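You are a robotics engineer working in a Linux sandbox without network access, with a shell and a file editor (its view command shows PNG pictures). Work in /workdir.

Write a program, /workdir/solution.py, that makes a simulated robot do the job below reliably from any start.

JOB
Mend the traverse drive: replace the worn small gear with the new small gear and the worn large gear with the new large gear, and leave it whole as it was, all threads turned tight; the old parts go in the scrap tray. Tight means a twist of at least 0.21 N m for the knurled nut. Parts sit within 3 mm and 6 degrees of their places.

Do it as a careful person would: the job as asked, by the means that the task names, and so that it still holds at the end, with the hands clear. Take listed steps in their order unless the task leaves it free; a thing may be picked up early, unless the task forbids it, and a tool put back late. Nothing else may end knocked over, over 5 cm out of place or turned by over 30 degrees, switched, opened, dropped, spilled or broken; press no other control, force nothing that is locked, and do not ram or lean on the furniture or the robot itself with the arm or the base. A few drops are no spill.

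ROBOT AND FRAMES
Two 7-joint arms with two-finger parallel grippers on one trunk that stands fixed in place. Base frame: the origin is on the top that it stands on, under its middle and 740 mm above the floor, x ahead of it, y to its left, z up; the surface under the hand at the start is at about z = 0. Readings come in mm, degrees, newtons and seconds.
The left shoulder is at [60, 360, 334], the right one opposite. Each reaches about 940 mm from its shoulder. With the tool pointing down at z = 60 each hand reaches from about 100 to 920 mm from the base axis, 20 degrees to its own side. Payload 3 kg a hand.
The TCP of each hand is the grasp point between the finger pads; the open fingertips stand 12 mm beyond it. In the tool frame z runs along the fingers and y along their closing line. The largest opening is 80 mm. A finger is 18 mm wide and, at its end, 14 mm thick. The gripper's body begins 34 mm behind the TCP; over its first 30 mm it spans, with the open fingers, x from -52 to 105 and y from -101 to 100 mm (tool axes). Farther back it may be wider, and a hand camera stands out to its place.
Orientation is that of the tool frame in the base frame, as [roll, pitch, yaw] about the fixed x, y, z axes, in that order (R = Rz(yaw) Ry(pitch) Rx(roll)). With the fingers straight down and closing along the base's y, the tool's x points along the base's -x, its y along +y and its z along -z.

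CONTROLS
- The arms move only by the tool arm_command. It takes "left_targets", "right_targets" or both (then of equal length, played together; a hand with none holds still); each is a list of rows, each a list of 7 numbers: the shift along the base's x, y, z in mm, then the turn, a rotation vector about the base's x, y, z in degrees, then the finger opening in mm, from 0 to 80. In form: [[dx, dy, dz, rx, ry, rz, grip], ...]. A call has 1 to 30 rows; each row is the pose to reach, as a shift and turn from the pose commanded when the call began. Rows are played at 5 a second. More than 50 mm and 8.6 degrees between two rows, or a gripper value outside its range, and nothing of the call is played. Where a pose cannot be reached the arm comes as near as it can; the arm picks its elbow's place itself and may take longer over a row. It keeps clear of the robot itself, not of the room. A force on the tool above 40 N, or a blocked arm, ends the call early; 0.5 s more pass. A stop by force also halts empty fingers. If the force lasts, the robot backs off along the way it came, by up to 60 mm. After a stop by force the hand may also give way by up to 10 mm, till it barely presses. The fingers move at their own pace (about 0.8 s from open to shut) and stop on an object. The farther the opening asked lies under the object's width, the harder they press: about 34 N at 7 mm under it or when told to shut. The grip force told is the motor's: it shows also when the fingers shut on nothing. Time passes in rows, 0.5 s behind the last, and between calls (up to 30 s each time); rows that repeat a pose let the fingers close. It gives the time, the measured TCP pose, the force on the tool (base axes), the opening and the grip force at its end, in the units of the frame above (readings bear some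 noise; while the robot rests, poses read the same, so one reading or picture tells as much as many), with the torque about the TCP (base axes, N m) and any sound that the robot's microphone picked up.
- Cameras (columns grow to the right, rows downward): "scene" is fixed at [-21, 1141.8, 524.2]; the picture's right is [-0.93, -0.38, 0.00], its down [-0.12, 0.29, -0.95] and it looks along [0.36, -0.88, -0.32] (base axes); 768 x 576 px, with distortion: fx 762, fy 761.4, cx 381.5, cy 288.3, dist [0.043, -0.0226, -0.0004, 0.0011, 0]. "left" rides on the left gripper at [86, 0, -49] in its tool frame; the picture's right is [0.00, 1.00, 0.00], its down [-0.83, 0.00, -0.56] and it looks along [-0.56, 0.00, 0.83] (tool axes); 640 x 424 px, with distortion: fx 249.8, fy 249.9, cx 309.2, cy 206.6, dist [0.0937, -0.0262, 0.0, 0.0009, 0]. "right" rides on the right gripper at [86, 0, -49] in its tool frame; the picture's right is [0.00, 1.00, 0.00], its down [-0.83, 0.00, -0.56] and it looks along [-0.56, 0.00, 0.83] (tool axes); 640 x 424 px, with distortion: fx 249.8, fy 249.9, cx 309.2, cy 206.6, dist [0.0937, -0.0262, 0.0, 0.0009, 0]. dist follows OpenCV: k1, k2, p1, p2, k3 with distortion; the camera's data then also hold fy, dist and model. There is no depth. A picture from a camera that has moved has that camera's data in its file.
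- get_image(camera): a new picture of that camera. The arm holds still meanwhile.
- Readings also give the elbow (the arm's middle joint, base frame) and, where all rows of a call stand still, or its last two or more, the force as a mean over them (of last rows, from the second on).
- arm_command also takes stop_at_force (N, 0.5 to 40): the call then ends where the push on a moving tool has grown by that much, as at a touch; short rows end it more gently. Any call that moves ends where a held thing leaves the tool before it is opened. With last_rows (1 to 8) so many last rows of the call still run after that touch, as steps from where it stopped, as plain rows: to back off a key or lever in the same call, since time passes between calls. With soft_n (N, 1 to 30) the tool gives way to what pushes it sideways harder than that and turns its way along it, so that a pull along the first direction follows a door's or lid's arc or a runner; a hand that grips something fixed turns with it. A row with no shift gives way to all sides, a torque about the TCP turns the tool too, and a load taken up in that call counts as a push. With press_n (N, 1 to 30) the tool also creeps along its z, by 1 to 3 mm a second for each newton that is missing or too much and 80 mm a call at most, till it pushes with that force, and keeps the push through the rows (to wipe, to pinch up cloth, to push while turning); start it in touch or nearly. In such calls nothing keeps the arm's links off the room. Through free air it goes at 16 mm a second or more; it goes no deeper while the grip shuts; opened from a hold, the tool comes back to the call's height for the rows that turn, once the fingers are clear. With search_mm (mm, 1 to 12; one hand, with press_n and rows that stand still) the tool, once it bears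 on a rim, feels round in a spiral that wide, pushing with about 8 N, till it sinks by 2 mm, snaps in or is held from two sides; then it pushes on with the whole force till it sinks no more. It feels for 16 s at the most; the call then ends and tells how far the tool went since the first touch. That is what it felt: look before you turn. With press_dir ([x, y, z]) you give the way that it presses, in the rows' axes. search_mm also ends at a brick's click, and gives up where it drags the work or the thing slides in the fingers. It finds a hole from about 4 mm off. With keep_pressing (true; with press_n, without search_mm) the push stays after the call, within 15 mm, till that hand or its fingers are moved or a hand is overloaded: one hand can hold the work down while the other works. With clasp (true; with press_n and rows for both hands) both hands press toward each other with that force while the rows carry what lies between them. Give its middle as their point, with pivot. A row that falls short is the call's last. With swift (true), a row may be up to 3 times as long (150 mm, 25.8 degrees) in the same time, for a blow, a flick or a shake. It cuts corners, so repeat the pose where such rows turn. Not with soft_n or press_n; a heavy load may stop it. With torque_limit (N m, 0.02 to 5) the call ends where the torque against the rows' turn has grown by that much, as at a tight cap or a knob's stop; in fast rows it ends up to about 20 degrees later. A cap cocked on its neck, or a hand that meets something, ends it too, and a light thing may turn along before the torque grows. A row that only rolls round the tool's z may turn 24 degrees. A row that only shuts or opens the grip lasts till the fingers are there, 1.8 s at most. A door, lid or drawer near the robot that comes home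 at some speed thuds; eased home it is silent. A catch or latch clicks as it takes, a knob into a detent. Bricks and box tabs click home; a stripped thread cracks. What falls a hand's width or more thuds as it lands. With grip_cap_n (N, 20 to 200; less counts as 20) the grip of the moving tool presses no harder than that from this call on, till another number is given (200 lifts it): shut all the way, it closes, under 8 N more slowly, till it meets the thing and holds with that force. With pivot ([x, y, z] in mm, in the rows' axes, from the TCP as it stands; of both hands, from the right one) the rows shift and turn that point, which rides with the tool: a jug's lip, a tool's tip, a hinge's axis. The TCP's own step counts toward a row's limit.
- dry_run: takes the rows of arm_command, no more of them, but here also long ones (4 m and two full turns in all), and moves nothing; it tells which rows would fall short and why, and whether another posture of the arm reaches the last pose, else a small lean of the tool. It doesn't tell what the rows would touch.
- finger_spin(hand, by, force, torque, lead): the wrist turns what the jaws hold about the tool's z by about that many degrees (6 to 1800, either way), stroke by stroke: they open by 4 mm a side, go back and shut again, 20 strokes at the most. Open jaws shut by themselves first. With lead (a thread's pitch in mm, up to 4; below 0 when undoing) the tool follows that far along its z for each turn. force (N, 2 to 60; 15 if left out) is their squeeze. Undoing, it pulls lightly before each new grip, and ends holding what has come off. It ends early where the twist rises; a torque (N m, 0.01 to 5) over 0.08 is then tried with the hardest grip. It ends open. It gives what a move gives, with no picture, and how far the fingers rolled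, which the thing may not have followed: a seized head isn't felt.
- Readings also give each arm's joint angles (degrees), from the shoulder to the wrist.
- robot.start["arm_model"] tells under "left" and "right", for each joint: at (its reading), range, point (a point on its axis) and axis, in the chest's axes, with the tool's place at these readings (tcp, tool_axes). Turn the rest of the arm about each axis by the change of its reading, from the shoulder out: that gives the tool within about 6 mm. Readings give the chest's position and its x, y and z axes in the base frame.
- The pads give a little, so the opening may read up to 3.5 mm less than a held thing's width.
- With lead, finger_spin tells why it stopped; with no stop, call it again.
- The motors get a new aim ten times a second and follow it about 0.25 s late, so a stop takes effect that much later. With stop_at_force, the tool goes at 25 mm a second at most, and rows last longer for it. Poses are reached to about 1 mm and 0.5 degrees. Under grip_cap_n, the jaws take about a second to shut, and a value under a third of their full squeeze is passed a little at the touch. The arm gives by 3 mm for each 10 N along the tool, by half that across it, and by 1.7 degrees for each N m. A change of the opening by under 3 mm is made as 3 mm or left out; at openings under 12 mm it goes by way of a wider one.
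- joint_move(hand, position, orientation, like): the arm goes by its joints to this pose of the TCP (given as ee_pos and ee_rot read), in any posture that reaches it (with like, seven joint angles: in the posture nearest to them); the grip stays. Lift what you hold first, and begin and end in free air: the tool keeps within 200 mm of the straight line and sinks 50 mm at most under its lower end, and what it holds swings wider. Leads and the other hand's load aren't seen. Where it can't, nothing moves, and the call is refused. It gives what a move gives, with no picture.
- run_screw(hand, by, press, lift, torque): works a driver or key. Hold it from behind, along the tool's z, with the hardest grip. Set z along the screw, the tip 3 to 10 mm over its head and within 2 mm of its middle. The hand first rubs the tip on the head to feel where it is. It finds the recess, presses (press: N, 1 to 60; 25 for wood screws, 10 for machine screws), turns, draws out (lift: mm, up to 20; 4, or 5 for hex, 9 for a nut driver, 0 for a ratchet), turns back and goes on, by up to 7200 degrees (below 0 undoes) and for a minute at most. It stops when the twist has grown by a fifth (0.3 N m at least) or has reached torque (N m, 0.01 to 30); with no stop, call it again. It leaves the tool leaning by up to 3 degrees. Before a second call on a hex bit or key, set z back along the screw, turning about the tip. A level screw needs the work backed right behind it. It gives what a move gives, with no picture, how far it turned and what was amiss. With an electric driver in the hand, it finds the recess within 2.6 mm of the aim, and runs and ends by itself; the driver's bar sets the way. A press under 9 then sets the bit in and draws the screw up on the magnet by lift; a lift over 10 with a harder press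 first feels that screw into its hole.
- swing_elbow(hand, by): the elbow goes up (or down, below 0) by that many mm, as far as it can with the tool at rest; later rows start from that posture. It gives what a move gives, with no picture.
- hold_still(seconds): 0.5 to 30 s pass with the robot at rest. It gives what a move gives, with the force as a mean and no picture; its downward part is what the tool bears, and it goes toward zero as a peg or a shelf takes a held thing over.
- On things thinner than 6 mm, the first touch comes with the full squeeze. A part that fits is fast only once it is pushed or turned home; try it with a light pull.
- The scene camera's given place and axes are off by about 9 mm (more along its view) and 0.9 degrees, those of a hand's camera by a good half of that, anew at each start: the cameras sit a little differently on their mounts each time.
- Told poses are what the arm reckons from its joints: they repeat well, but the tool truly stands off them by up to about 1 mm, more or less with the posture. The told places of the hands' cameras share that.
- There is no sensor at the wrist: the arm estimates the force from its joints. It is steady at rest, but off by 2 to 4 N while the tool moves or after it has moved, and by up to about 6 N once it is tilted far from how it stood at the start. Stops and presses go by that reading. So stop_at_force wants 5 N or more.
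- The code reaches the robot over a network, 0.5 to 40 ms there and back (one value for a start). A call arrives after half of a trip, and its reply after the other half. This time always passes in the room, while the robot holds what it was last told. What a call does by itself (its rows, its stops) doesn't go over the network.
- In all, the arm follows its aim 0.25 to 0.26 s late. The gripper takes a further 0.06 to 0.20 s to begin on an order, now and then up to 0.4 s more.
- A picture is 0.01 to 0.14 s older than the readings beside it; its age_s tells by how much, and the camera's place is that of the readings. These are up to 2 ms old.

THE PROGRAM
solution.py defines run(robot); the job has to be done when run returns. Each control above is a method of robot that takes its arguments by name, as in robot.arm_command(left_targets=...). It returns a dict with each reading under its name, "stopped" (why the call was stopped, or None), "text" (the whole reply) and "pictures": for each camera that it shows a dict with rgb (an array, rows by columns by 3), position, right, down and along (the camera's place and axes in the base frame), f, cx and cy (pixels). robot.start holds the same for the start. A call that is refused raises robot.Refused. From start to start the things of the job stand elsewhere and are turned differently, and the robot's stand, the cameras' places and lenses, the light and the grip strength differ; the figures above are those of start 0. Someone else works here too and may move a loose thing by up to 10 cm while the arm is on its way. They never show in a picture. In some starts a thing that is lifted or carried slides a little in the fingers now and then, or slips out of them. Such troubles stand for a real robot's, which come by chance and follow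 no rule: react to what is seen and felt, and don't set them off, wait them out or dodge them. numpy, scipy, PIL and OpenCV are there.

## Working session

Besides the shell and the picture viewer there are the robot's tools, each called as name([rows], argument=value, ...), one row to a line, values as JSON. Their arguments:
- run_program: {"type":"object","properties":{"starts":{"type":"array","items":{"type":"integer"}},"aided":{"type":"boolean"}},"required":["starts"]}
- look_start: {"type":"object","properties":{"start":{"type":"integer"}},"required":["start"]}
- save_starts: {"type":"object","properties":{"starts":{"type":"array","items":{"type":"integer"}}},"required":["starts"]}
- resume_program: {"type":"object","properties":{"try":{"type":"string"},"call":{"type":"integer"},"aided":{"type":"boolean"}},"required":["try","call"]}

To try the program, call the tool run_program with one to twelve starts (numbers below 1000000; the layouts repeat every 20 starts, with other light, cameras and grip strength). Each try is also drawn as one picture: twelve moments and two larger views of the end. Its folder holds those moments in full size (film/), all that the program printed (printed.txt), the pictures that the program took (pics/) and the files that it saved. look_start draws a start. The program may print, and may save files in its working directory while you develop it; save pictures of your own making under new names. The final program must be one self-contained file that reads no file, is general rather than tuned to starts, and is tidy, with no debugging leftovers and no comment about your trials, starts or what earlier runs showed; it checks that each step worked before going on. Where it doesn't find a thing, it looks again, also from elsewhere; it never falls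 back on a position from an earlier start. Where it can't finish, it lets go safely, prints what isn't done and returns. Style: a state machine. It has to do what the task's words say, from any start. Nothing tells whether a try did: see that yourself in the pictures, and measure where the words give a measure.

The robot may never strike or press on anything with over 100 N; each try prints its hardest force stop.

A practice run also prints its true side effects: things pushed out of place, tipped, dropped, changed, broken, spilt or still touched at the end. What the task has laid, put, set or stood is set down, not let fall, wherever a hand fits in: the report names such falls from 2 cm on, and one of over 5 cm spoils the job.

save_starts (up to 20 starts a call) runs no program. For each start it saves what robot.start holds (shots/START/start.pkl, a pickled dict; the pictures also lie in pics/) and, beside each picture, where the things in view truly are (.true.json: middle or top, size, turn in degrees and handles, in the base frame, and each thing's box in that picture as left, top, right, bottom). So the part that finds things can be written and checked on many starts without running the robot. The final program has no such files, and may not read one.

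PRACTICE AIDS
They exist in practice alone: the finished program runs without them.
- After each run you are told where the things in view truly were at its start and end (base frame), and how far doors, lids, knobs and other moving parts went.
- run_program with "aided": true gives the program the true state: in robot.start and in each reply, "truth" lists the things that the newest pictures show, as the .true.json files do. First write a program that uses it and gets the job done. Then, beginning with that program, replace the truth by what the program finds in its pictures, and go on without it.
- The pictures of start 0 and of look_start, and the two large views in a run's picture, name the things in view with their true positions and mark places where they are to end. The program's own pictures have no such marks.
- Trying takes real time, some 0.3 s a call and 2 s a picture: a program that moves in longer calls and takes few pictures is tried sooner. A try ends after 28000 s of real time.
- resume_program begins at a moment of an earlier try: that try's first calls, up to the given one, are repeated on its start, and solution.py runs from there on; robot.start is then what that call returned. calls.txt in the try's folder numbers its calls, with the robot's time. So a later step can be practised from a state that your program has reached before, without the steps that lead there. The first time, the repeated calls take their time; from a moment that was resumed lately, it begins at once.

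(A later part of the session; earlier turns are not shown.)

```bash
cd /workdir && cat src/e_bench.py src/f_hand.py
```

```text
# ---------------------------------------------------------------- what is known of the bench


class Place(Enum):
    MOUNTED = auto()
    STARTED = auto()  # a nut on its thread, not tight
    HELD = auto()
    LOOSE = auto()
    ASTRAY = auto()  # fallen, or not where it was left
    SCRAPPED = auto()


@dataclass(eq=False)
class Part:
    name: str
    kind: Kind
    seat: Pose  # in the drive's frame
    place: Place
    pose: Pose = None  # where it was last seen, when off the drive

    @property
    def tip(self):
        """The height of the shaft or the studs that it goes onto."""
        return STUD_TOP if self.seat.p[2] > GEAR_Z else SHAFT_TOP


TRUNK = Shape([Cylinder(50, (0, 70)), Cylinder(38, (70, 450))])


class Bench:
    def __init__(self):
        self.drive = self.tray = self.board = self.leaflet = None
        self.overviews, self.taken_spots = [], []
        self.nuts = [Part(f"nut at the {end} end", NUT, Pose([0, y, NUT_Z]), Place.MOUNTED)
                     for end, y in (("far", -STUD_Y), ("pinion's", STUD_Y))]
        self.bridge = Part("bridge", BRIDGE, Pose([0, 0, BRIDGE_Z]), Place.MOUNTED)
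        self.worn = [Part("worn small gear", WORN_SMALL, Pose([0, SMALL_Y, GEAR_Z]), Place.MOUNTED),
                     Part("worn large gear", WORN_LARGE, Pose([0, LARGE_Y, GEAR_Z]), Place.MOUNTED)]
        self.new = [Part("new small gear", NEW_SMALL, Pose([0, SMALL_Y, GEAR_Z]), Place.LOOSE),
                    Part("new large gear", NEW_LARGE, Pose([0, LARGE_Y, GEAR_Z]), Place.LOOSE)]
        self.parts = [*self.nuts, self.bridge, *self.worn, *self.new]

    def assembly(self, but=None):
        """The drive as it now stands."""
        return PLATE.joined((part.kind.shape, part.seat) for part in self.parts
                            if part.place is Place.MOUNTED and part is not but)

    def lying(self, but=None):
        return [part for part in self.parts
                if part.place in (Place.LOOSE, Place.ASTRAY, Place.SCRAPPED) and part.pose and part is not but]

    def obstacles(self, but=None):
        """Points on everything that a hand has to keep off."""
        things = [(TRUNK, Pose()), (self.assembly(but), self.drive), (TRAY, self.tray), (BOARD, self.board),
                  (LEAFLET_ROOM, self.leaflet)] + [(part.kind.shape, part.pose) for part in self.lying(but)]
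        return np.vstack([pose(shape.skin(14.0 if shape is LEAFLET_ROOM else 8.0)) for shape, pose in things if pose])

    def uncluttered(self, view, kind=None):
        """A view without the things whose colours could be taken for a part's."""
        things = [(LEAFLET, self.leaflet), (TRAY, self.tray if kind is NUT else None)]
        return view.without([(shape, pose) for shape, pose in things if pose])

    def read_overviews(self):
        """Finds the large things in the overviews."""
        self.leaflet = locate(LEAFLET, self.overviews, "white", 30, (8e3, 3e5), 220, range(-45, 46, 6)) or self.leaflet
        views = [self.uncluttered(view) for view in self.overviews]
        self.drive = self.drive or locate(PLATE, views, "teal", 14, (3e3, 3e4), 45, range(0, 360, 10))
        self.board = locate(BOARD, views, "wood", 12, (6e3, 25e3), 40, range(0, 180, 10)) or self.board
        tray = locate(TRAY, views, "red", 20, (8e3, 6e4), 50, range(0, 180, 10))
        if tray:
            self.tray, _ = fit(TRAY, tray, views, (8, 8, 0, 0, 0, 4), slide=9)

    def spot(self, part, views, least):
        """The poses at which the views show a loose part, the likeliest first."""
        alike = [other for other in self.parts if other is not part and other.kind.colour == part.kind.colour]
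        taken = [self.drive * other.seat for other in alike if other.place is Place.MOUNTED]
        taken += [other.pose for other in alike if other.kind is part.kind and other in self.lying()]
        kinds = [part.kind] + [other.kind for other in alike if other.kind is not part.kind]
        found = [(support, pose, kind) for view in views for kind in kinds
                 for pose, support in sightings(kind, self.uncluttered(view, kind))]
        poses = []
        for support, pose, kind in sorted(found, key=lambda entry: -entry[0]):
            if support > least and all(apart(pose.p, known.p) > 25 for known in taken):
                taken.append(pose)
                poses += [pose] if kind is part.kind else []
        return poses

    def bare(self, points):
        """Which points of the table the overviews show bare."""
        bare = np.zeros(points.shape[:-1], bool)
        for view in self.overviews:
            pixels = view.project(points)
            bare |= view.shows(pixels) & (view.sample(view.mask("table"), pixels) > 0.5)
        return bare

    def free_spots(self, kind):
        """Poses on the bare table with room all round for a part."""
        places = np.array([[x, y, 0] for x in range(140, 581, 20) for y in range(-340, 441, 20)], float)
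        taken = np.vstack([self.obstacles(), *self.taken_spots])
        nearest = cKDTree(taken[taken[:, 2] < 40, :2])
        spots = []
        for yaw in (0,) if kind.is_round else self.drive.yaw + np.arange(0, 360, 30):
            points = places[:, None] + footprint(kind) @ yawed(yaw).T
            free = self.bare(points).all(1) & (nearest.query(points[..., :2])[0].min(1) > 15)
            spots += [Pose(place, yawed(yaw)) for place in places[free]]
        return spots

    def tray_spots(self):
        return [self.tray * Pose([x, y, TRAY_FLOOR]) for x in range(-52, 53, 13) for y in range(-32, 33, 16)]

    def in_tray(self, pose):
        x, y, z = self.tray.inv()(pose.p)
        return abs(x) < 85 and abs(y) < 65 and z < 22


def footprint(kind):
    """Points of the table that have to be bare for a part to be put there."""
    if kind.is_round:
        return np.vstack([ring(kind.radius + 16, 0, count=16), ring(kind.radius / 2, 0, count=6)])
    return np.array([[x, y, 0] for x in (-28, 0, 28) for y in range(-125, 126, 25)], float)


# ---------------------------------------------------------------- the hands

LOAD_Z = 42.0  # of a held part's underside: it clears the tray and all loose things
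CARRY_Z, HIGH_Z = 100.0, 335.0  # of the TCP: a held part clears the drive; the hand clears everything
CAMERA_AT, CAMERA_AXIS = np.array([86.0, 0, -49]), np.array([-0.56, 0, 0.83])
WRIST_MIDDLE = -45.0  # of the last joint's range


class Setback(Exception):
    """A step did not go as it should."""


class OutOfReach(Setback):
    """There is no clear way to where a hand has to go."""


class Hand:
    def __init__(self, robot, side, readings):
        self.robot, self.side, self.readings = robot, side, readings
        self.sign = 1 if side == "left" else -1
        self.shoulder = np.array([60, 360 * self.sign, 0.0])
        self.opening = 80.0
        self.mount = Pose()
        self.drive = None  # the drive's pose as this arm reckons it
        self.part = None  # what it holds
        self.grasped = self.hold = None  # that part's pose in the tool's frame: when it was taken, and now

    def call(self, control, **arguments):
        reply = getattr(self.robot, control)(**arguments)
        self.readings.update({name: value for name, value in reply.items() if name.startswith(("left_", "right_"))})
        return reply

    @property
    def pose(self):
        return tool_pose(self.readings, self.side)

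    @property
    def width(self):
        return self.readings[self.side + "_grip_width"]

    @property
    def joints(self):
        return self.readings[self.side + "_joint angles"]

    def look(self):
        picture = self.call("get_image", camera=self.side)["pictures"][self.side]
        return View(picture, self.pose, self.width, self.mount)

    def past_load(self, view):
        """A view without what the hand holds."""
        return view.without([(self.part.kind.shape, view.tool * self.hold)], margin=6) if self.part else view

    # Planning.

    def azimuth(self, point):
        return bearing(point - self.shoulder)

    def heading_for(self, point, wrist):
        """The heading that puts the last joint at about that angle."""
        return 180 + self.azimuth(point) + self.sign * wrist

    def stretch(self, point):
        """How awkward it is to work at a point: 0 is easy, and from about 3 on it may be out of reach."""
        reach = apart(point, self.shoulder)
        shortfalls = ((390 - reach) / 60, (reach - 680) / 65, (310 - apart(point, (60, -440 * self.sign))) / 25,
                      (190 - apart(point, (0, 0))) / 40)  # own base, full stretch, the other arm's base, the trunk
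        return ((reach - 540) / 400) ** 2 + sum(max(shortfall, 0) ** 2 for shortfall in shortfalls)

    def strain(self, tool):
        """How awkward a pose is; 0 is easy."""
        wrist = wrap(self.sign * (heading_of(tool.R) - self.heading_for(tool.p, WRIST_MIDDLE)))
        return self.stretch(tool.p - 150 * tool.axis) + (max(abs(wrist) - 100, 0) / 30) ** 2

    def shape(self, opening=None, hold=None):
        """The room that the hand takes, in the tool's frame."""
        others = [(finger_shape(self.width if opening is None else opening), Pose())]
        return GRIPPER_BODY.joined(others + ([(self.part.kind.shape, hold)] if hold else []))

    def sweep(self, waypoints, step, degrees):
        """Poses through the waypoints, leg by leg, with the wrist turned whichever way stays in its range."""
        legs, start, wrist = [], self.pose, self.joints[6]
        for goal in waypoints:
            twist = wrap(heading_of(goal.R) - heading_of(start.R))
            wrist += self.sign * (twist - wrap(self.azimuth(goal.p) - self.azimuth(start.p)))
            if abs(wrist - WRIST_MIDDLE) > 180 and abs(twist) > 1:
                unwind = 360 * np.sign(wrist - WRIST_MIDDLE)
                twist, wrist = twist - self.sign * unwind, wrist - unwind
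            swing = rotvec_of(yawed(-twist) @ goal.R @ start.R.T)
            count = max(np.linalg.norm(goal.p - start.p) / step, np.hypot(twist, np.linalg.norm(swing)) / degrees)
            if count > 0.01:
                legs.append([Pose(start.p + (goal.p - start.p) * s, yawed(twist * s) @ turn(swing * s) @ start.R)
                             for s in np.linspace(0, 1, int(count) + 2)[1:]])
                start = goal
        return legs

    def rows(self, poses):
        """Poses as the rows of a call; a turn that passes 180 degrees runs on instead of changing its sign."""
        now, rows, rotvec = self.pose, [], np.zeros(3)
        for pose in poses:
            short = rotvec_of(pose.R @ now.R.T)
            long = short * (1 - 360 / max(np.linalg.norm(short), 1e-9))
            rotvec = short if np.linalg.norm(short - rotvec) <= np.linalg.norm(long - rotvec) else long
            rows.append([*(pose.p - now.p), *rotvec, self.opening])
        return {self.side + "_targets": np.array(rows).tolist()}

    def can_follow(self, waypoints):
        poses = sum(self.sweep(waypoints, 150, 45), [])
        return not poses or "fall short" not in self.call("dry_run", **self.rows(poses[:30]))["text"]

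    def routes(self, goal, middle):
        """Ways to a pose, the plainest first."""
        for z in ([LOAD_Z + self.part.kind.grip[2]] if self.part else []) + [CARRY_Z, 170]:
            start, end = (pose.at_height(max(pose.p[2], z)) for pose in (self.pose, goal))
            yield [start, end, goal]
            yield [start, Pose(start.p, end.R), end, goal]
            yield [start, Pose(end.p, start.R), end, goal]
            yield [start, Pose(middle + z * UP, start.R), Pose(middle + z * UP, end.R), end, goal]
        yield [self.pose.at_height(HIGH_Z), goal.at_height(HIGH_Z), goal]

    def take_route(self, routes, bench, then=()):
        """Goes by the first route that is clear and in reach, as the poses in then are. Tells if there was one."""
        shape, obstacles = self.shape(hold=self.hold), bench.obstacles()

        def is_clear(route):
            needed = min(8.0, *(clearance(shape, pose, obstacles) - 0.5 for pose in (self.pose, route[-1])))
            return all(clearance(shape, pose, obstacles) > needed for leg in self.sweep(route, 15, 6) for pose in leg)

        for route in itertools.islice(filter(is_clear, routes), 5):
            if self.can_follow([*route, *then]):
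                self.go(*route)
                return True
        return False

    def travel(self, goal, bench, then=()):
        return self.take_route(self.routes(goal, bench.drive.p), bench, then)

    def outward(self, point):
        """The level way from the arm's base to a point."""
        return yawed(self.azimuth(point))[:, 0]

    def back_off(self, bench):
        """Lifts the hand clear: straight up if the arm can, else by a way round its own base."""
        now, out = self.pose, self.outward(self.pose.p)
        top = now.at_height(max(now.p[2], CARRY_Z))
        ways = (-now.axis, out, out + np.cross(UP, out), out - np.cross(UP, out))
        if self.can_follow([top, top.shifted(20 * UP)]):
            self.go(top, step=6.0)
        elif not self.take_route(([now.shifted(50 * way), top.shifted(70 * way)] for way in ways), bench):
            self.call("swing_elbow", hand=self.side, by=200)

    # Moving.

    def play(self, poses, **options):
        """Plays poses as rows. Gives the reason if the arm stopped."""
        for first in range(0, len(poses), 30):
            batch = poses[first:first + 30]
            stopped = self.call("arm_command", **self.rows(batch), **options)["stopped"]
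            if self.part and not self.grips(self.part.kind):
                raise Setback(f"the {self.part.name} slipped out of the fingers")
            if stopped:
                return stopped
            if "press_n" not in options and np.linalg.norm(self.pose.p - batch[-1].p) > 9:
                raise Setback(f"the {self.side} arm fell short")
        return None

    def go(self, *waypoints, step=35.0):
        stopped = self.play([pose for leg in self.sweep(waypoints, step, 7.5) for pose in leg + leg[-1:]])
        if stopped:
            raise Setback(f"the {self.side} arm was stopped: {stopped}")

    def settle(self, goal):
        """Comes to a nearby pose as exactly as the arm can."""
        for _ in range(3):
            if not self.pose.is_near(goal, 0.3, 0.25):
                self.go(goal, step=12.0)

    def feel_to(self, goal, force):
        """Goes slowly to a pose, or till the tool touches. Gives the way that is left, along the move."""
        way = goal.p - self.pose.p
        way /= max(np.linalg.norm(way), 1e-9)
        left = float((goal.p - self.pose.p) @ way)
        for _ in range(4):
            touched = self.play(sum(self.sweep([goal], 2.5, 4.0), []), stop_at_force=force)
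            before, left = left, float((goal.p - self.pose.p) @ way)
            if not touched or before - left < 2.5 or left < 2.5:
                break
        return left

    def rise(self, by, way=UP):
        self.go(self.pose.shifted(by * way), step=6.0)

    def twist(self, angles, **options):
        """Turns the held part about the vertical through its middle, to one angle after the other."""
        now, axis = self.pose, Pose((self.pose * self.hold).p)
        self.play([axis * Pose(R=yawed(angle)) * axis.inv() * now for angle in angles], **options)

    def raise_elbow(self):
        if self.readings[self.side + "_elbow"][2] < 480:
            self.call("swing_elbow", hand=self.side, by=200)

    def park(self):
        """Goes from the gate to rest, and there takes the elbow back up if it has come round."""
        rest = Pose([230, 700 * self.sign, HIGH_Z], pointing_down(180 + 20 * self.sign))
        self.go(rest)
        self.call("swing_elbow", hand=self.side, by=200)
        if abs(self.joints[2]) > 60:
            self.call("joint_move", hand=self.side, position=rest.p.tolist(),
                      orientation=Rotation.from_matrix(rest.R).as_euler("xyz", degrees=True).tolist(),
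                      like=[-self.sign * self.azimuth(rest.p), -30, 0, 147, 0, 62, -36])

    def set_fingers(self, opening):
        self.opening = float(np.clip(opening, 0, 80))
        if abs(self.opening - self.width) > 1.5:
            self.call("arm_command", **self.rows([self.pose]))

    def grips(self, kind):
        return kind.width - 4.5 < self.width < kind.width + 3

    def take(self, part, pose):
        """Shuts the fingers on a part that lies at a pose."""
        self.set_fingers(part.kind.width - 7)
        self.call("arm_command", **self.rows([self.pose] * 2))
        if not self.grips(part.kind):
            raise Setback(f"the fingers missed the {part.name}")
        hold = self.pose.inv() * pose
        self.grasped = self.hold = hold.shifted([0, -hold(part.kind.grip)[1], 0])
        self.part, part.place = part, Place.HELD

    def let_go(self, place):
        """Opens the fingers on the held part, which is then in that place."""
        part, part_pose = self.part, self.pose * self.hold
        self.part = self.grasped = self.hold = None
        part.place, part.pose = place, part_pose
        self.set_fingers(part.kind.opening)
        self.call("arm_command", **self.rows([self.pose]))

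    def check_hold(self):
        """Measures how the held part sits in the fingers, in which it may have slid or swung. Gives the view."""
        view, kind = self.look(), self.part.kind
        shape, near, down = kind.held_shape or kind.shape, [view.from_tool()], -view.tool.R[2]
        slid = [self.grasped.shifted(by * down) for by in (0, 3, 6, 9)]
        hold, support = best_fit(shape, slid, near, (0.8, 0.5, 3, 0, 1.5, 0), slide=3)
        if support < 0.5:
            swung = [Pose(R=turn([0, swing, 0])) * seed for swing in (-30, -15, 15, 30) for seed in slid[::2]]
            other, its_support = best_fit(shape, swung, near, (2, 0.5, 3, 0, 8, 0), slide=9)
            if its_support > max(0.55, support + 0.15):
                hold, support = other, its_support
        if support > 0.35:
            self.hold = hold
        return view

    def tool_for(self, target, heading, lean=0):
        """The tool's pose that puts the held part at a pose.

        A round part's own turn follows from the heading, and it may be made to lean on its edge.
        """
        if not self.part.kind.is_round:
            return target * self.hold.inv()
        upright = pointing_down(heading)
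        axes = leaning_to(upright @ self.hold.axis).T @ upright @ turn([0, lean, 0])
        lift = self.part.kind.radius * np.sin(np.radians(lean))
        return Pose(target.p + lift * UP - axes @ self.hold.p, axes)

    def gate(self):
        return Pose([410, 400 * self.sign, HIGH_Z], pointing_down(180))


def clearance(shape, tool, obstacles):
    """How far a hand at a pose is from the table and the obstacles, up to 20 mm."""
    near = obstacles[np.sum((obstacles - tool(np.array([25.0, 0, -120]))) ** 2, 1) < 260 ** 2]
    gap = shape.distance(tool.inv()(near)).min() if len(near) else 20.0
    return float(min(gap, tool(shape.skin(200.0))[:, 2].min() + 1.0, 20.0))


def grasp_pose(kind, pose, heading, tilt):
    """The tool's pose on a part; a tilted hand grips higher, so that the fingers' corners stay as high."""
    lift = max(12 * np.cos(np.radians(tilt)) + 9 * abs(np.sin(np.radians(tilt))) - 12, 0)
    base = leaning_to(pose.axis) if kind.is_round else pose.R
    return Pose(pose(kind.grip) + lift * pose.axis, base @ pointing_down(heading, tilt))
```

```bash
cd /workdir && cat src/g_job.py
```

```text
# ---------------------------------------------------------------- the job

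HOVER = 45.0  # from which a hand comes down on a part
TIGHT_TORQUE = 0.3  # N m
MOST_SETBACKS = 10  # for one step
GOALS = {Place.LOOSE: "taken off", Place.SCRAPPED: "in the scrap tray", Place.MOUNTED: "fitted"}

STATIONS = (  # for the overviews: x, y on the hand's own side, tilt; a later round looks from elsewhere
    {"left": ((380, 330, 30), (380, 60, 30), (430, 130, 0)), "right": ((380, 240, 30), (430, 180, 0))},
    {"left": ((470, 420, 30), (330, 120, 38), (480, 0, 15)), "right": ((470, 340, 25), (330, 60, 38))})


class State(Enum):
    SURVEY = auto()
    CALIBRATE = auto()
    CHOOSE = auto()
    UNSCREW = auto()
    PULL_OFF = auto()
    FIND = auto()
    PICK_UP = auto()
    PUT_ASIDE = auto()
    SCRAP = auto()
    SEAT = auto()
    START_NUT = auto()
    CHECK_SEAT = auto()
    TIGHTEN = auto()
    INSPECT = auto()
    RECOVER = auto()
    GIVE_UP = auto()
    DONE = auto()


class Mender:
    """The state machine. Each state is the method of its name, which gives the next state."""

    def __init__(self, robot):
        self.robot, self.bench = robot, Bench()
        readings = dict(robot.hold_still(seconds=0.5))
        self.hands = [Hand(robot, side, readings) for side in ("left", "right")]
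        self.hand = None  # the one at work; the other rests
        bench = self.bench
        self.steps = ([(part, Place.LOOSE) for part in (*bench.nuts, bench.bridge)]
                      + [(part, Place.SCRAPPED) for part in bench.worn]
                      + [(part, Place.MOUNTED) for part in (*bench.new, bench.bridge, *bench.nuts[::-1])])
        self.setbacks = self.surveys = self.inspections = 0
        self.overviews = []  # each with the hand that took it
        self.grasp, self.tried = None, []  # hand and heading: the latest, and those of this step that met a setback

    @property
    def part(self):
        return self.steps[0][0]

    def run(self):
        state = State.SURVEY
        while state is not State.DONE:
            try:
                state = self.enter(state if self.setbacks <= MOST_SETBACKS else State.GIVE_UP)
            except OutOfReach as trouble:
                state = self.set_back(trouble, State.PUT_ASIDE if self.hand and self.hand.part else State.RECOVER)
            except (Setback, self.robot.Refused) as trouble:
                state = self.set_back(trouble, State.RECOVER)

    def enter(self, state):
        return getattr(self, state.name.lower())()

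    def set_back(self, why, state):
        """Notes what holds the step up, and gives the state that deals with it."""
        print(f"Held up: {why}.")
        self.setbacks += 1
        self.tried += [self.grasp] if self.grasp else []
        self.grasp = None
        return state

    # Shared moves.

    def use(self, hand):
        """Brings a hand to work, after the other has gone to rest."""
        if hand is not self.hand:
            self.withdraw()
            self.hand = hand
            hand.go(hand.gate())
        return hand

    def withdraw(self):
        hand = self.hand
        if hand:
            if hand.pose.p[2] > 280 or not hand.travel(hand.gate(), self.bench):
                hand.go(hand.pose.at_height(HIGH_Z), hand.gate())
            hand.park()
            self.hand = None

    def reach(self, options, what, opening=None):
        """Goes to the best option that is in reach, and gives its key. An option is (cost, hand, poses, key).

        The hand goes to the first of the poses; the others have to be in reach from there.
        """
        options = sorted(options, key=lambda option: option[0] + 0.7 * (option[1] is not self.hand))
        for hand in dict.fromkeys(option[1] for option in options):
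            self.use(hand)
            if opening:
                hand.set_fingers(opening)
            hand.raise_elbow()
            for spare in (8, 0):  # how much lower and nearer its own base the arm could still go
                failed = []
                for _, owner, poses, key in options:
                    end = poses[-1].shifted(-spare * (hand.outward(poses[-1].p) + UP))
                    if owner is hand and len(failed) < 20 and not any(end.is_near(pose, 30, 20) for pose in failed):
                        if hand.travel(poses[0], self.bench, then=[*poses[1:], end]):
                            return key
                        failed.append(end)
        raise OutOfReach(f"no hand reaches {what}")

    def roomy(self, options, opening, but=None, loaded=False):
        """The easiest of the options whose poses are clear, with the cost of a tight fit added."""
        obstacles, kept = self.bench.obstacles(but), []
        for hand in self.hands:
            shape, own = hand.shape(opening, hand.hold if loaded else None), []
            for cost, owner, poses, key in sorted(options, key=lambda option: option[0]):
                if owner is hand and len(own) < 200:
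                    gap = clearance(shape, poses[-1], obstacles)
                    if gap > 0.5 and all(clearance(shape, pose, obstacles) > 0.5 for pose in poses[:-1]):
                        own.append((cost + 3 / gap, hand, poses, key))
            kept += own
        return kept

    def errand(self, hand):
        """How awkward it is for a hand to bring the part where it is to end."""
        ends = self.bench.tray_spots() if self.part in self.bench.worn else [hand.drive * self.part.seat]
        return min(hand.stretch(end.p) for end in ends)

    def blame(self, hand, heading):
        """The cost of trying again what has been tried."""
        return sum(0.5 + 1.5 * (abs(wrap(heading - before)) < 20) for used, before in self.tried if used is hand)

    def look_at(self, point, distance, best_tilt=10):
        options = []
        for hand, heading, tilt in itertools.product(self.hands, range(0, 360, 30), (10, 30, 50)):
            axes = pointing_down(heading, tilt)
            tool = Pose(point - axes @ (CAMERA_AT + distance * CAMERA_AXIS), axes)
            twist = abs(wrap(heading - heading_of(hand.pose.R)))
            options.append((hand.strain(tool) + abs(tilt - best_tilt) / 40 + twist / 300, hand, [tool], None))
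        self.reach(self.roomy(options, 60), "a place to look from", opening=60)
        return self.hand.look()

    def seat_in(self, view):
        """The pose of the part's seat, with the drive's place checked in a view from close by."""
        hand = self.hand
        drive, support = fit(self.bench.assembly(), hand.drive, [hand.past_load(view)], (0.4, 0.4, 0, 0, 0, 0.15))
        return (drive if support > 0.4 and apart(drive.p, hand.drive.p) < 2.5 else hand.drive) * self.part.seat

    def height_over(self, seat, view, guesses):
        """How far above its seat a view shows the part on its shaft or studs, or None."""
        shape = self.part.kind.shape
        pose, support = best_fit(shape, [seat.shifted(z * UP) for z in guesses], [view], (0.3, 0.3, 4, 0, 0, 0), 4.5)
        return pose.p[2] - seat.p[2] if support > 0.42 and coloured_share(shape, pose, view) > 0.5 else None

    def go_astray(self, near, why):
        self.part.place, self.part.pose = Place.ASTRAY, near
        raise Setback(f"the {self.part.name} {why}")

    def over_seat(self, hands, headings):
        """Brings an open hand over the part on the drive. Gives the heading."""
        part, options = self.part, []
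        for hand in hands:
            errand = self.errand(hand)
            for heading in headings:
                tool = grasp_pose(part.kind, hand.drive * part.seat, heading, 0)
                cost = hand.strain(tool) + errand + self.blame(hand, heading)
                options.append((cost, hand, [tool.shifted(HOVER * UP), tool], heading))
        heading = self.reach(self.roomy(options, part.kind.opening, but=part), f"the {part.name}", part.kind.opening)
        self.grasp = self.hand, heading
        return heading

    def come_down(self, grasp, way=UP):
        hand = self.hand
        hand.settle(grasp.shifted(way * ((hand.pose.p - grasp.p) @ way)))
        if hand.feel_to(grasp, 8) > 2.5:
            raise Setback(f"the fingers met something on the way down to the {self.part.name}")

    def over_nut(self, wound):
        """Brings the open hand over the nut on its stud, with the wrist wound that far from its middle.

        Gives the tool's pose on the nut, and how far the nut stands above its seat.
        """
        hand = min(self.hands, key=self.errand)
        middle = hand.heading_for((hand.drive * self.part.seat).p, WRIST_MIDDLE)
        heading = self.over_seat([hand], [middle + wound + more for more in (0, -25, 25)])
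        view = hand.look()
        seat = self.seat_in(view)
        height = self.height_over(seat, view, (0, 4, 8))
        if height is None:
            self.go_astray(seat, "is not on its stud")
        return grasp_pose(NUT, seat.shifted(max(height, 0) * UP), heading, 0), height

    def spin(self, grasp, **arguments):
        """Comes down round the nut and spins it. Gives why that stopped."""
        hand = self.hand
        self.come_down(grasp)
        self.part.place = Place.STARTED
        stopped = hand.call("finger_spin", hand=hand.side, **arguments)["stopped"] or ""
        hand.opening = min(hand.width, 80.0)
        return stopped

    def set_down(self, spots, place, is_free):
        """Puts the held part down at the best of the spots; is_free(spot, view) checks that from close by."""
        hand, part, kind = self.hand, self.part, self.part.kind
        hand.check_hold()
        options = []
        for spot in sorted(spots, key=lambda spot: self.spot_cost(spot, place))[:150]:
            cost = self.spot_cost(spot, place)
            for heading, lean in itertools.product(range(0, 360, 30) if kind.is_round else (0,),
                                                   (0, 15) if place is Place.SCRAPPED else (0,)):
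                tool = hand.tool_for(spot, heading, lean)
                twist = abs(wrap(heading_of(tool.R) - heading_of(hand.pose.R)))
                options.append((cost + hand.strain(tool) + twist / 200 + lean / 6, hand,
                                [tool.shifted(35 * UP), tool], (spot, heading, lean)))
        spot, heading, lean = self.reach(self.roomy(options, kind.opening, loaded=True), f"a place for the {part.name}")
        if not is_free(spot, hand.past_load(hand.check_hold())):
            raise Setback(f"the place for the {part.name} is not as it was")
        tool = hand.tool_for(spot, heading, lean)
        hand.settle(tool.at_height(hand.pose.p[2]))
        if hand.feel_to(tool.shifted(-4 * UP), 6) > 11:
            self.bench.taken_spots.append(spot(footprint(kind)))
            raise Setback(f"the {part.name} met something on the way down")
        hand.let_go(place)
        part.pose = Pose([*part.pose.p[:2], spot.p[2]], spot.R)
        hand.rise(HOVER)
        if coloured_share(kind.shape, part.pose, hand.look()) < 0.5:
            self.go_astray(part.pose, "is not where it was put")

    def spot_cost(self, spot, place):
        cost = self.hand.stretch(spot.p) / 2 + apart(spot.p, self.hand.pose.p) / 200
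        if place is Place.LOOSE:
            return cost + apart(spot.p, self.bench.drive.p) / 200 + min(max(h.stretch(spot.p) for h in self.hands), 3) / 3
        return cost + sum(max(75 - apart(spot.p, other.pose.p), 0) / 20 for other in self.bench.lying())

    def over_with_load(self, headings, turn_by=0):
        """Brings the held part just over the tips that it goes onto. Gives its seat and the tool's pose there."""
        hand, part = self.hand, self.part
        above = part.tip + 10 - part.seat.p[2]
        options = []
        for heading in headings:
            poses = [hand.tool_for((hand.drive * part.seat).shifted(z * UP), heading + twist)
                     for z, twist in ((above, 0), (above / 2, turn_by / 2), (0, turn_by))]
            options.append((hand.strain(poses[0]), hand, poses, heading))
        heading = self.reach(self.roomy(options, part.kind.opening), f"the seat of the {part.name}")
        seat = self.seat_in(hand.check_hold())
        home = hand.tool_for(seat, heading)
        hand.settle(home.shifted(above * UP))
        return seat, home

    # The states.

    def survey(self):
        """Looks the bench over from above."""
        if not self.surveys:
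            for hand in self.hands:
                hand.go(hand.pose.at_height(max(hand.pose.p[2], HIGH_Z)))
            for self.hand in sorted(self.hands, key=lambda hand: -hand.sign * hand.pose.p[1]):
                self.withdraw()
        stations, self.surveys = STATIONS[self.surveys % len(STATIONS)], self.surveys + 1
        overviews = []
        for hand in sorted(self.hands, key=lambda hand: hand is not self.hand):
            self.use(hand)
            if hand.pose.p[2] < 280 and not hand.travel(hand.gate(), self.bench):
                hand.go(hand.pose.at_height(HIGH_Z))
            for x, y, tilt in stations[hand.side]:
                hand.opening = 80.0
                hand.go(Pose([x, y * hand.sign, 305], pointing_down(180, tilt)))
                overviews.append((hand, hand.look()))
        self.overviews, self.bench.overviews = overviews, [view for _, view in overviews]
        self.bench.read_overviews()
        if not (self.bench.drive and self.bench.tray):
            raise Setback("the drive or the tray is not in sight")
        return State.CHOOSE

    def calibrate(self):
        """Finds from views round the drive how a hand's camera sits, and where that arm has the drive."""
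        bench = self.bench
        hand = self.use(min((hand for hand in self.hands if not hand.drive), key=lambda hand: hand is not self.hand))
        views = []
        for wrist, along, z in ((55, 55, 135), (55, -55, 135), (-35, 0, 170), (-125, 0, 150)):
            axes = pointing_down(hand.heading_for(bench.drive.p, wrist), 10)
            if hand.travel(Pose(bench.drive([0, along, z + 5 * self.setbacks]) - 12 * axes[:, 0], axes), bench):
                views.append(hand.look())
        if len(views) < 3:
            raise Setback(f"the {hand.side} hand cannot look round the drive")
        mount, drive, quality = calibrate(bench.assembly(), bench.drive, views)
        if quality < 0.5:
            bench.drive = None
            raise Setback(f"the {hand.side} camera's views of the drive do not agree")
        hand.mount, hand.drive, bench.drive = mount, drive, drive
        for owner, view in self.overviews:
            view.place_camera(owner.mount)
        if all(hand.drive for hand in self.hands):
            bench.read_overviews()
            for gear in bench.new:
                gear.pose = next(iter(bench.spot(gear, bench.overviews, 0.8)), None)
        return State.CHOOSE

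    def choose(self):
        """Picks the state that brings the present step on."""
        if not (self.bench.drive and self.bench.tray):
            return State.PUT_ASIDE if self.hand and self.hand.part else State.SURVEY
        if not all(hand.drive for hand in self.hands):
            return State.CALIBRATE
        while self.steps and self.part.place is self.steps[0][1]:
            self.steps.pop(0)
            self.setbacks, self.grasp, self.tried = 0, None, []
        if not self.steps:
            return State.INSPECT
        part, goal = self.steps[0]
        if part.place is Place.ASTRAY and part.pose and apart(part.pose.p, (self.bench.drive * part.seat).p) < 8:
            return State.CHECK_SEAT
        if part.place in (Place.LOOSE, Place.ASTRAY):
            return State.FIND
        if part.place is Place.HELD:
            fitting = State.START_NUT if part.kind is NUT else State.SEAT
            return {Place.LOOSE: State.PUT_ASIDE, Place.SCRAPPED: State.SCRAP, Place.MOUNTED: fitting}[goal]
        if goal is Place.MOUNTED:
            return State.TIGHTEN
        return State.UNSCREW if part.kind is NUT else State.PULL_OFF

    def unscrew(self):
        for _ in range(7):
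            grasp, _ = self.over_nut(-90)
            if "come off" in self.spin(grasp, by=-1800, force=30, torque=1.0, lead=-THREAD_PITCH):
                self.hand.take(self.part, Pose(self.hand.pose(NUT.grip)))
                self.hand.rise(25)
                return State.CHOOSE
        raise Setback(f"the {self.part.name} does not come off")

    def pull_off(self):
        part = self.part
        heading = self.over_seat(self.hands, range(0, 360, 15) if part.kind.is_round else (0, 180))
        hand = self.hand
        seat = self.seat_in(hand.look())
        self.come_down(grasp_pose(part.kind, seat, heading, 0))
        hand.take(part, seat)
        hand.rise(part.tip + 12 - seat.p[2])
        return State.CHOOSE

    def find(self):
        """Looks closely where a loose part was last seen, then more widely."""
        part, bench = self.part, self.bench
        guess = part.pose or next(iter(bench.spot(part, bench.overviews, 0.6)), None)
        for distance in (180, 330, 180) if guess else ():
            point = guess(part.kind.grip) - 10 * UP
            seen = bench.spot(part, [self.look_at(point, distance)], 0.7)
            if seen:
                guess = part.pose = min(seen, key=lambda pose: apart(pose.p, guess.p))
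                if distance == 180 and apart(guess(part.kind.grip), point) < 60:
                    if part in bench.worn and bench.in_tray(guess):
                        part.place = Place.SCRAPPED
                        return State.CHOOSE
                    return State.PICK_UP
        part.pose = None
        return self.set_back(f"the {part.name} is not in sight", State.SURVEY)

    def pick_up(self):
        part, kind = self.part, self.part.kind
        errands, options = {hand: self.errand(hand) for hand in self.hands}, []
        for hand, heading, tilt in itertools.product(self.hands, range(0, 360, 15) if kind.is_round else (0, 180),
                                                     (0, 15, -15, 30, -30, 42, 52)):
            tool = grasp_pose(kind, part.pose, heading, tilt)
            cost = hand.strain(tool) + self.blame(hand, heading) + (3 + abs(tilt) / 12 if tilt else errands[hand])
            options.append((cost, hand, [tool.shifted(HOVER * part.pose.axis), tool], (heading, tilt)))
        heading, tilt = self.reach(self.roomy(options, kind.opening, but=part), f"the {part.name}", kind.opening)
        hand = self.hand
        self.grasp = hand, heading
        flat = part.pose.tilt < 5
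        seed = Pose(part.pose.p, yawed(part.pose.yaw)) if flat else part.pose
        lean = 0 if flat else 3
        pose, support = fit(kind.shape, seed, [hand.look()], (3, 3, 1.5, lean, lean, 0 if kind.is_round else 2), slide=9)
        if support < 0.55:
            raise Setback(f"the {part.name} is no longer where it was")
        if flat and abs(pose.p[2]) < 3:
            pose = pose.at_height(0.0)
        part.pose = pose
        self.come_down(grasp_pose(kind, pose, heading, tilt), pose.axis)
        hand.take(part, pose)
        hand.rise(30, pose.axis)
        hand.check_hold()
        if tilt and part not in self.bench.worn:
            return self.set_back(f"the {part.name} is held aslant and has to be taken anew", State.PUT_ASIDE)
        return State.CHOOSE

    def put_aside(self):
        def is_free(spot, view):
            points = spot(footprint(self.part.kind))
            pixels = view.project(points)
            bare = view.sample(view.mask("table"), pixels)[view.shows(pixels)]
            if len(bare) > 4 and bare.mean() < 0.85:
                self.bench.taken_spots.append(points)
                return False
            return True

        self.set_down(self.bench.free_spots(self.part.kind), Place.LOOSE, is_free)
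        return State.CHOOSE

    def scrap(self):
        def is_free(_, view):
            tray, support = fit(TRAY, self.bench.tray, [view], (8, 8, 0, 0, 0, 4), slide=12)
            moved = apart(tray.p, self.bench.tray.p) > 8
            self.bench.tray = tray if support > 0.25 else None
            return self.bench.tray and not moved

        self.set_down(self.bench.tray_spots(), Place.SCRAPPED, is_free)
        return State.CHOOSE

    def seat(self):
        """Slides a gear onto its shaft, or the bridge onto the studs."""
        hand, kind = self.hand, self.part.kind
        _, home = self.over_with_load(range(0, 360, 15) if kind.is_round else (0,))
        for allowed in (2, 2, 5, 5, 5):
            gap = hand.feel_to(hand.pose.at_height(home.p[2] - 2), 8) - 2
            if gap < allowed:
                hand.let_go(Place.ASTRAY)
                hand.rise(HOVER + 10)
                return State.CHECK_SEAT
            if kind.is_round and gap < 15:
                hand.twist((4, 8, 12, 8, 4, 0, -4, -8, -12, -8, -4, 0), press_n=4)
            else:
                hand.play([hand.pose] * 2, press_n=10, search_mm=4)
        raise Setback(f"the {self.part.name} does not go home")

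    def start_nut(self):
        """Sets a nut on its stud and gives it half a turn under a light push."""
        hand = self.hand
        middle = hand.heading_for((hand.drive * self.part.seat).p, WRIST_MIDDLE)
        seat, home = self.over_with_load([middle + 90 + more for more in (0, -20, 20)], turn_by=-180)

        def on_thread():
            hand.check_hold()
            return (hand.pose * hand.hold).p[2] - seat.p[2] < THREAD_LENGTH + 2.5

        hand.feel_to(home.shifted(4 * UP), 6)
        if not on_thread():
            hand.play([hand.pose] * 2, press_n=8, search_mm=3)
        if not on_thread():
            raise Setback(f"the {self.part.name} does not find its stud")
        hand.twist(np.arange(-7.5, -181, -7.5), press_n=5)
        hand.let_go(Place.STARTED)
        hand.rise(HOVER)
        return State.CHOOSE

    def check_seat(self):
        """Sees whether the part that a hand has just left, or lost, sits on the drive."""
        part, view = self.part, self.hand.look()
        seat = self.seat_in(view)
        height = self.height_over(seat, view, (0, 4, 8, 12))
        if height is None:
            height = self.height_over(seat, self.look_at(seat(part.kind.grip), 150), (0, 4, 8, 12))
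        if height is None:
            return self.set_back(f"the {part.name} is not on the drive", State.FIND)
        part.pose = seat.shifted(height * UP)
        if part.kind is not NUT and height > 2:
            return self.set_back(f"the {part.name} is not home", State.PICK_UP)
        part.place = Place.STARTED if part.kind is NUT else Place.MOUNTED
        return State.CHOOSE

    def tighten(self):
        """Spins the nut down till it stands the torque and is seen to be home."""
        stopped = ""
        for _ in range(7):
            grasp, height = self.over_nut(90)
            if "twist" in stopped and height < 1.5:
                self.part.place = Place.MOUNTED
                return State.CHOOSE
            stopped = self.spin(grasp, by=1080, force=20, torque=TIGHT_TORQUE, lead=THREAD_PITCH)
        raise Setback(f"the {self.part.name} does not get tight")

    def inspect(self):
        """Makes sure that the worn gears still lie in the tray."""
        self.inspections += 1
        if self.inspections > 3:
            print("Not confirmed: the worn gears in the tray.")
            return State.GIVE_UP
        view = self.look_at(self.bench.tray.p, 220, best_tilt=30)
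        for gear in self.bench.worn:
            if coloured_share(gear.kind.shape, gear.pose, view) < 0.4:
                gear.place = Place.ASTRAY
                self.steps.append((gear, Place.SCRAPPED))
        if self.steps:
            return State.CHOOSE
        self.withdraw()
        print("The drive is mended.")
        return State.DONE

    def recover(self):
        """Takes stock of what the hand holds, and backs it off."""
        hand = self.hand
        if hand:
            hand.call("hold_still", seconds=1.0)
            if hand.part and not hand.grips(hand.part.kind):
                hand.let_go(Place.ASTRAY)
                self.part.pose = Pose([*self.part.pose.p[:2], 0])
            if not hand.part and hand.width < NUT.width + 3:
                hand.set_fingers(hand.width + 16)
            if hand.pose.p[2] < 280:
                hand.back_off(self.bench)
        return State.CHOOSE

    def give_up(self):
        """Puts down what is held, clears the hands away and tells what is left."""
        for move in (self.recover, self.put_aside, self.unload, self.withdraw):
            if self.hand and (self.hand.part or move in (self.recover, self.withdraw)):
                with contextlib.suppress(Setback, self.robot.Refused):
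                    move()
        for part, goal in self.steps:
            print(f"Not done: the {part.name} is not {GOALS[goal]}.")
        return State.DONE

    def unload(self):
        """Sets the held part on whatever is under it."""
        hand = self.hand
        hand.feel_to(hand.pose.at_height(10.0), 6)
        hand.let_go(Place.ASTRAY)
        hand.rise(HOVER)


def run(robot):
    Mender(robot).run()
```

```bash
cd /workdir && cat dev/hooks.py; cat dev/x_droplab.py; cat dev/sum.sh; cat dev/cases.py; cat dev/lib.py
```

```text
# ---- dev hooks
import pickle as _pk, time as _time, traceback as _tb
_LOG=open('log.txt','w'); _N={'v':0,'c':0,'t':0.0,'truth':{}}
def _P(p): return None if p is None else f"({p.p[0]:.1f},{p.p[1]:.1f},{p.p[2]:.1f} h{heading_of(p.R) if p.R[2,2]<0 else p.yaw:.1f} t{min(p.tilt,180-p.tilt):.1f})"
def _log(*a): print(f"[{_N['t']:.0f} c{_N['c']}]",*a,file=_LOG,flush=True)
_print=print
def print(*a,**k):
    if 'file' in k: return _print(*a,**k)
    _log('PRINT',*a)
    _print(*a)
_call=Hand.call
def _c(self,control,**k):
    r=_call(self,control,**k); _N['c']+=1; _N['t']=r.get('time_s',_N['t']); _N['last']=r
    for t in r.get('truth') or []:
        if 'centre' in t: _N['truth'][t['name']]=t
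    ex=[l for l in r['text'].split('\n') if not l.startswith(('time_s','left_','right_','chest','left joints','right joints'))]
    s=self.side
    if control=='dry_run':
        if 'fall short' in r['text']: _log('  dry short',r['text'][:160].replace('\n',' | '))
    elif control!='get_image':
        o={a:b for a,b in k.items() if not a.endswith('targets') and a!='hand'}
        _log('  ',control[:6],s[0],len(k.get(s+'_targets',[])),o or '',_P(self.pose),'F',r.get(s+'_wrist_force'),'w',self.width,'q',[int(v) for v in self.readings[s+'_joint angles']],*ex)
    return r
Hand.call=_c
_look=Hand.look
def _l(self):
    v=_look(self); r=_N['last']; _N['v']+=1; v.no=_N['v']
    rec={k:x for k,x in self.readings.items() if k!='pictures'}; rec.update(pic=r['pictures'][self.side],hand=self.side,truth=r.get('truth'),mount=(self.mount.p,self.mount.R),state=_N.get('state'),hold=self.hold and (self.hold.p,self.hold.R),part=self.part and self.part.name)
    _pk.dump(rec,open(f"v{_N['v']:03d}.pkl",'wb')); _log('  view',_N['v']); return v
Hand.look=_l
_enter=Mender.enter
def _e(self,state):
    _N['state']=state.name
    if state.name!='CHOOSE': _log('STATE',state.name,self.steps[0][0].name if self.steps else '')
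    try: n=_enter(self,state)
    except (Setback,self.robot.Refused): raise
    except Exception: _log(_tb.format_exc()); raise
    if state.name in('SURVEY','CALIBRATE'):
        b=self.bench; _log('  bench',*map(_P,(b.drive,b.tray,b.board,b.leaflet,b.new[0].pose,b.new[1].pose)),[(h.mount.p.round(1).tolist(),_P(h.drive)) for h in self.hands])
    if state.name in('FIND','PUT_ASIDE','SCRAP') and self.steps: _log('  part',_P(self.part.pose))
    return n
Mender.enter=_e
_fit=fit
_best=best_fit
def best_fit(shape,seeds,views,spread,slide):
    _N['quiet']=1; r=_best(shape,seeds,views,spread,slide); _N['quiet']=0; pose=seeds[0]
    _log('  best v%s'%getattr(views[0],'no',''),_P(pose),'d',(r[0].p-pose.p).round(2).tolist(),'r',rotvec_of(r[0].R@pose.R.T).round(1).tolist(),'s %.2f'%r[1])
    return r
def fit(shape,pose,views,spread,**k):
    r=_fit(shape,pose,views,spread,**k)
    if spread[0]<10 and not _N.get('quiet'): _log('  fit v%s'%getattr(views[0],'no',''),len(shape.edges),_P(pose),'->',_P(r[0]),'d',(r[0].p-pose.p).round(2).tolist(),'r',rotvec_of(r[0].R@pose.R.T).round(1).tolist(),'s %.2f'%r[1])
    return r
_cal=calibrate
def calibrate(*a):
    r=_cal(*a); _log('  calib q %.2f'%r[2]); return r
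_sight=sightings
def sightings(kind,view):
    r=_sight(kind,view); _log('  sight v%s'%getattr(view,'no',''),[(_P(p),round(float(s),2)) for p,s in r[:3]]); return r

def run(robot):
    import random
    m=Mender(robot); b=m.bench
    rnd=random.Random(int(abs(sum(robot.start['left_ee_pos'])+sum(robot.start['right_ee_pos']))*10)+int(robot.start['pictures']['left']['rgb'].sum()))
    def until(cond):
        state=State.CHOOSE if m.surveys else State.SURVEY
        while not cond():
            if m.setbacks>4: raise Setback('lab')
            try: state=m.enter(state)
            except Setback as t: state=m.set_back(t,State.RECOVER)
    T=_N['truth']
    NAME={'new small gear':'small gear','new large gear':'large gear','bridge':'shaft bridge'}
    for part in (*b.nuts,b.bridge,*b.worn,*b.new):
        m.steps=[(part,Place.SCRAPPED if part not in b.new else Place.MOUNTED)]; m.setbacks=0; m.tried=[]
        try:
            until(lambda: part.place is Place.HELD)
            h=m.hand; h.go(h.pose.at_height(130))
            over=rnd.random()<0.3 and (part not in b.nuts)
            tilt=0 if over and rnd.random()<0.6 else rnd.choice([50,70,90,100,110])
            spots=b.free_spots(NEW_LARGE); rnd.shuffle(spots)
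            if over: spots=[b.drive*Pose([rnd.uniform(-35,35),rnd.uniform(-110,110),0]) for _ in range(20)]
            opts=[]
            for k,s in enumerate(spots[:60]):
                for hd in range(0,360,30):
                    tool=Pose([*s.p[:2],125 if over else rnd.uniform(95,130)],pointing_down(hd,tilt))
                    opts.append((h.strain(tool)+max(x.stretch(s.p) for x in m.hands)/2+rnd.random()/2,h,[tool],None))
            m.reach(m.roomy(opts,60,loaded=True),'drop')
            at=h.pose.p.copy(); h.let_go(Place.ASTRAY); part.pose=None; h.call('hold_still',seconds=2.0)
            h.go(h.pose.at_height(200)); v=m.look_at(at*[1,1,0],330)
            name=NAME.get(part.name,'knurled nut' if part.kind is NUT else part.name)
            c=[t for t in _N['last']['truth'] if t['name']==name and 'centre' in t]
            t=min(c,key=lambda t:apart(t['centre'],at)); p=np.array(t['centre'])
            _log('DROP',part.name,'tilt',tilt,'over',over,'->',t['centre'],t['tilt'],t['size'],'moved %.0f'%apart(p,at))
            part.pose=Pose([*p[:2],max(p[2]-12,0)],yawed(t['yaw']+90)); first=_N['v']; done=[]
            for k in range(4):
                opts=[]
                for hd,tl in itertools.product(range(0,360,30),(10,30,50,65)):
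                    axes=pointing_down(hd,tl); tool=Pose(p+[rnd.uniform(-15,15),rnd.uniform(-15,15),0]-axes@(CAMERA_AT+170*CAMERA_AXIS),axes)
                    ray=axes@CAMERA_AXIS
                    opts.append((m.hand.strain(tool)+abs(tl-10)/60+sum(max(ray@r-0.75,0)*12 for r,_ in done),m.hand,[tool],ray))
                ray=m.reach(m.roomy(opts,60),'look',opening=60); done.append((ray,m.hand.look().no))
            _log('VIEWS',part.name,first,[n for _,n in done])
        except (Setback,ValueError,robot.Refused) as e:
            _log('LABFAIL',part.name,e)
            if part.place is Place.MOUNTED: continue
            if m.hand and m.hand.part: m.hand.let_go(Place.ASTRAY)
    m.withdraw()
#!/bin/sh
# sum.sh RUN : per start, time, calls and printed lines
cd /workdir/runs
for d in $1_*; do echo "$d $(tail -1 $d/log.txt | cut -d']' -f1)] $(grep PRINT $d/log.txt | sed 's/PRINT //; s/Held up: //' | cut -c1-${2:-110} | tr '\n' ' ')"; grep -A12 Traceback $d/log.txt | tail -3; done
import re,ast
def cases(run):
    out=[]
    for d in sorted(glob.glob(f'/workdir/runs/{run}_*')):
        drop=None
        for l in open(d+'/log.txt'):
            m=re.search(r'DROP (.*) tilt .* -> (\[.*?\]) (\d+) (\[.*?\])',l)
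            if m: drop=(m[1],np.array(ast.literal_eval(m[2])),int(m[3]))
            m=re.search(r'VIEWS (.*) (\d+) (\[.*\])',l)
            if m and drop and drop[0]==m[1]: out.append((d,*drop,int(m[2]),ast.literal_eval(m[3])))
    return out
KINDS={'nut':NUT,'bridge':BRIDGE,'worn small':WORN_SMALL,'worn large':WORN_LARGE,'new small':NEW_SMALL,'new large':NEW_LARGE}
def kind_of(n): return next(k for s,k in KINDS.items() if n.startswith(s))
def crop(V,p,r=60,sc=1.3,im=None):
    c=V.project(p); im=V.raw[...,::-1] if im is None else im
    return cv2.warpAffine(im,np.array([[sc,0,r*sc-c[0]*sc],[0,sc,r*sc-c[1]*sc]]),(int(2*r*sc),)*2,flags=cv2.INTER_CUBIC)
import sys,pickle,glob,time
for _f in sorted(glob.glob('/workdir/src/*.py')): exec(compile(open(_f).read(),_f,'exec'))
sys.path.insert(0,'/workdir/dev'); from mont import mont
def load(f,mount=None):
    v=pickle.load(open(f,'rb')); h=v['hand']
    if mount is None: mount=Pose(*v['mount']) if 'mount' in v else Pose()
    V=View(v['pic'],tool_pose(v,h),v[h+'_grip_width'],mount); V.raw=v['pic']['rgb']; V.hand=h; V.truth=v.get('truth'); V.rec=v; return V
def draw(V,items,sc=2,mask=False):
    im=cv2.resize(V.raw[...,::-1].copy(),None,fx=sc,fy=sc,interpolation=cv2.INTER_CUBIC)
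    for shape,pose in items:
        P=Trace(V,shape,pose).pixels if shape.edges else V.project(pose(np.vstack([p.points for p in shape.patches])))
        for p in P: cv2.circle(im,tuple(np.round((p+.5)*sc-.5).astype(int)),1,(0,255,0),-1)
    if mask:
        cs,_=cv2.findContours(cv2.resize(V.hidden,None,fx=sc,fy=sc),cv2.RETR_LIST,cv2.CHAIN_APPROX_SIMPLE); cv2.drawContours(im,cs,-1,(255,0,255),1)
    return im
def P(p): return None if p is None else f"({p.p[0]:.1f},{p.p[1]:.1f},{p.p[2]:.1f} y{p.yaw:.1f} t{p.tilt:.1f})"
```

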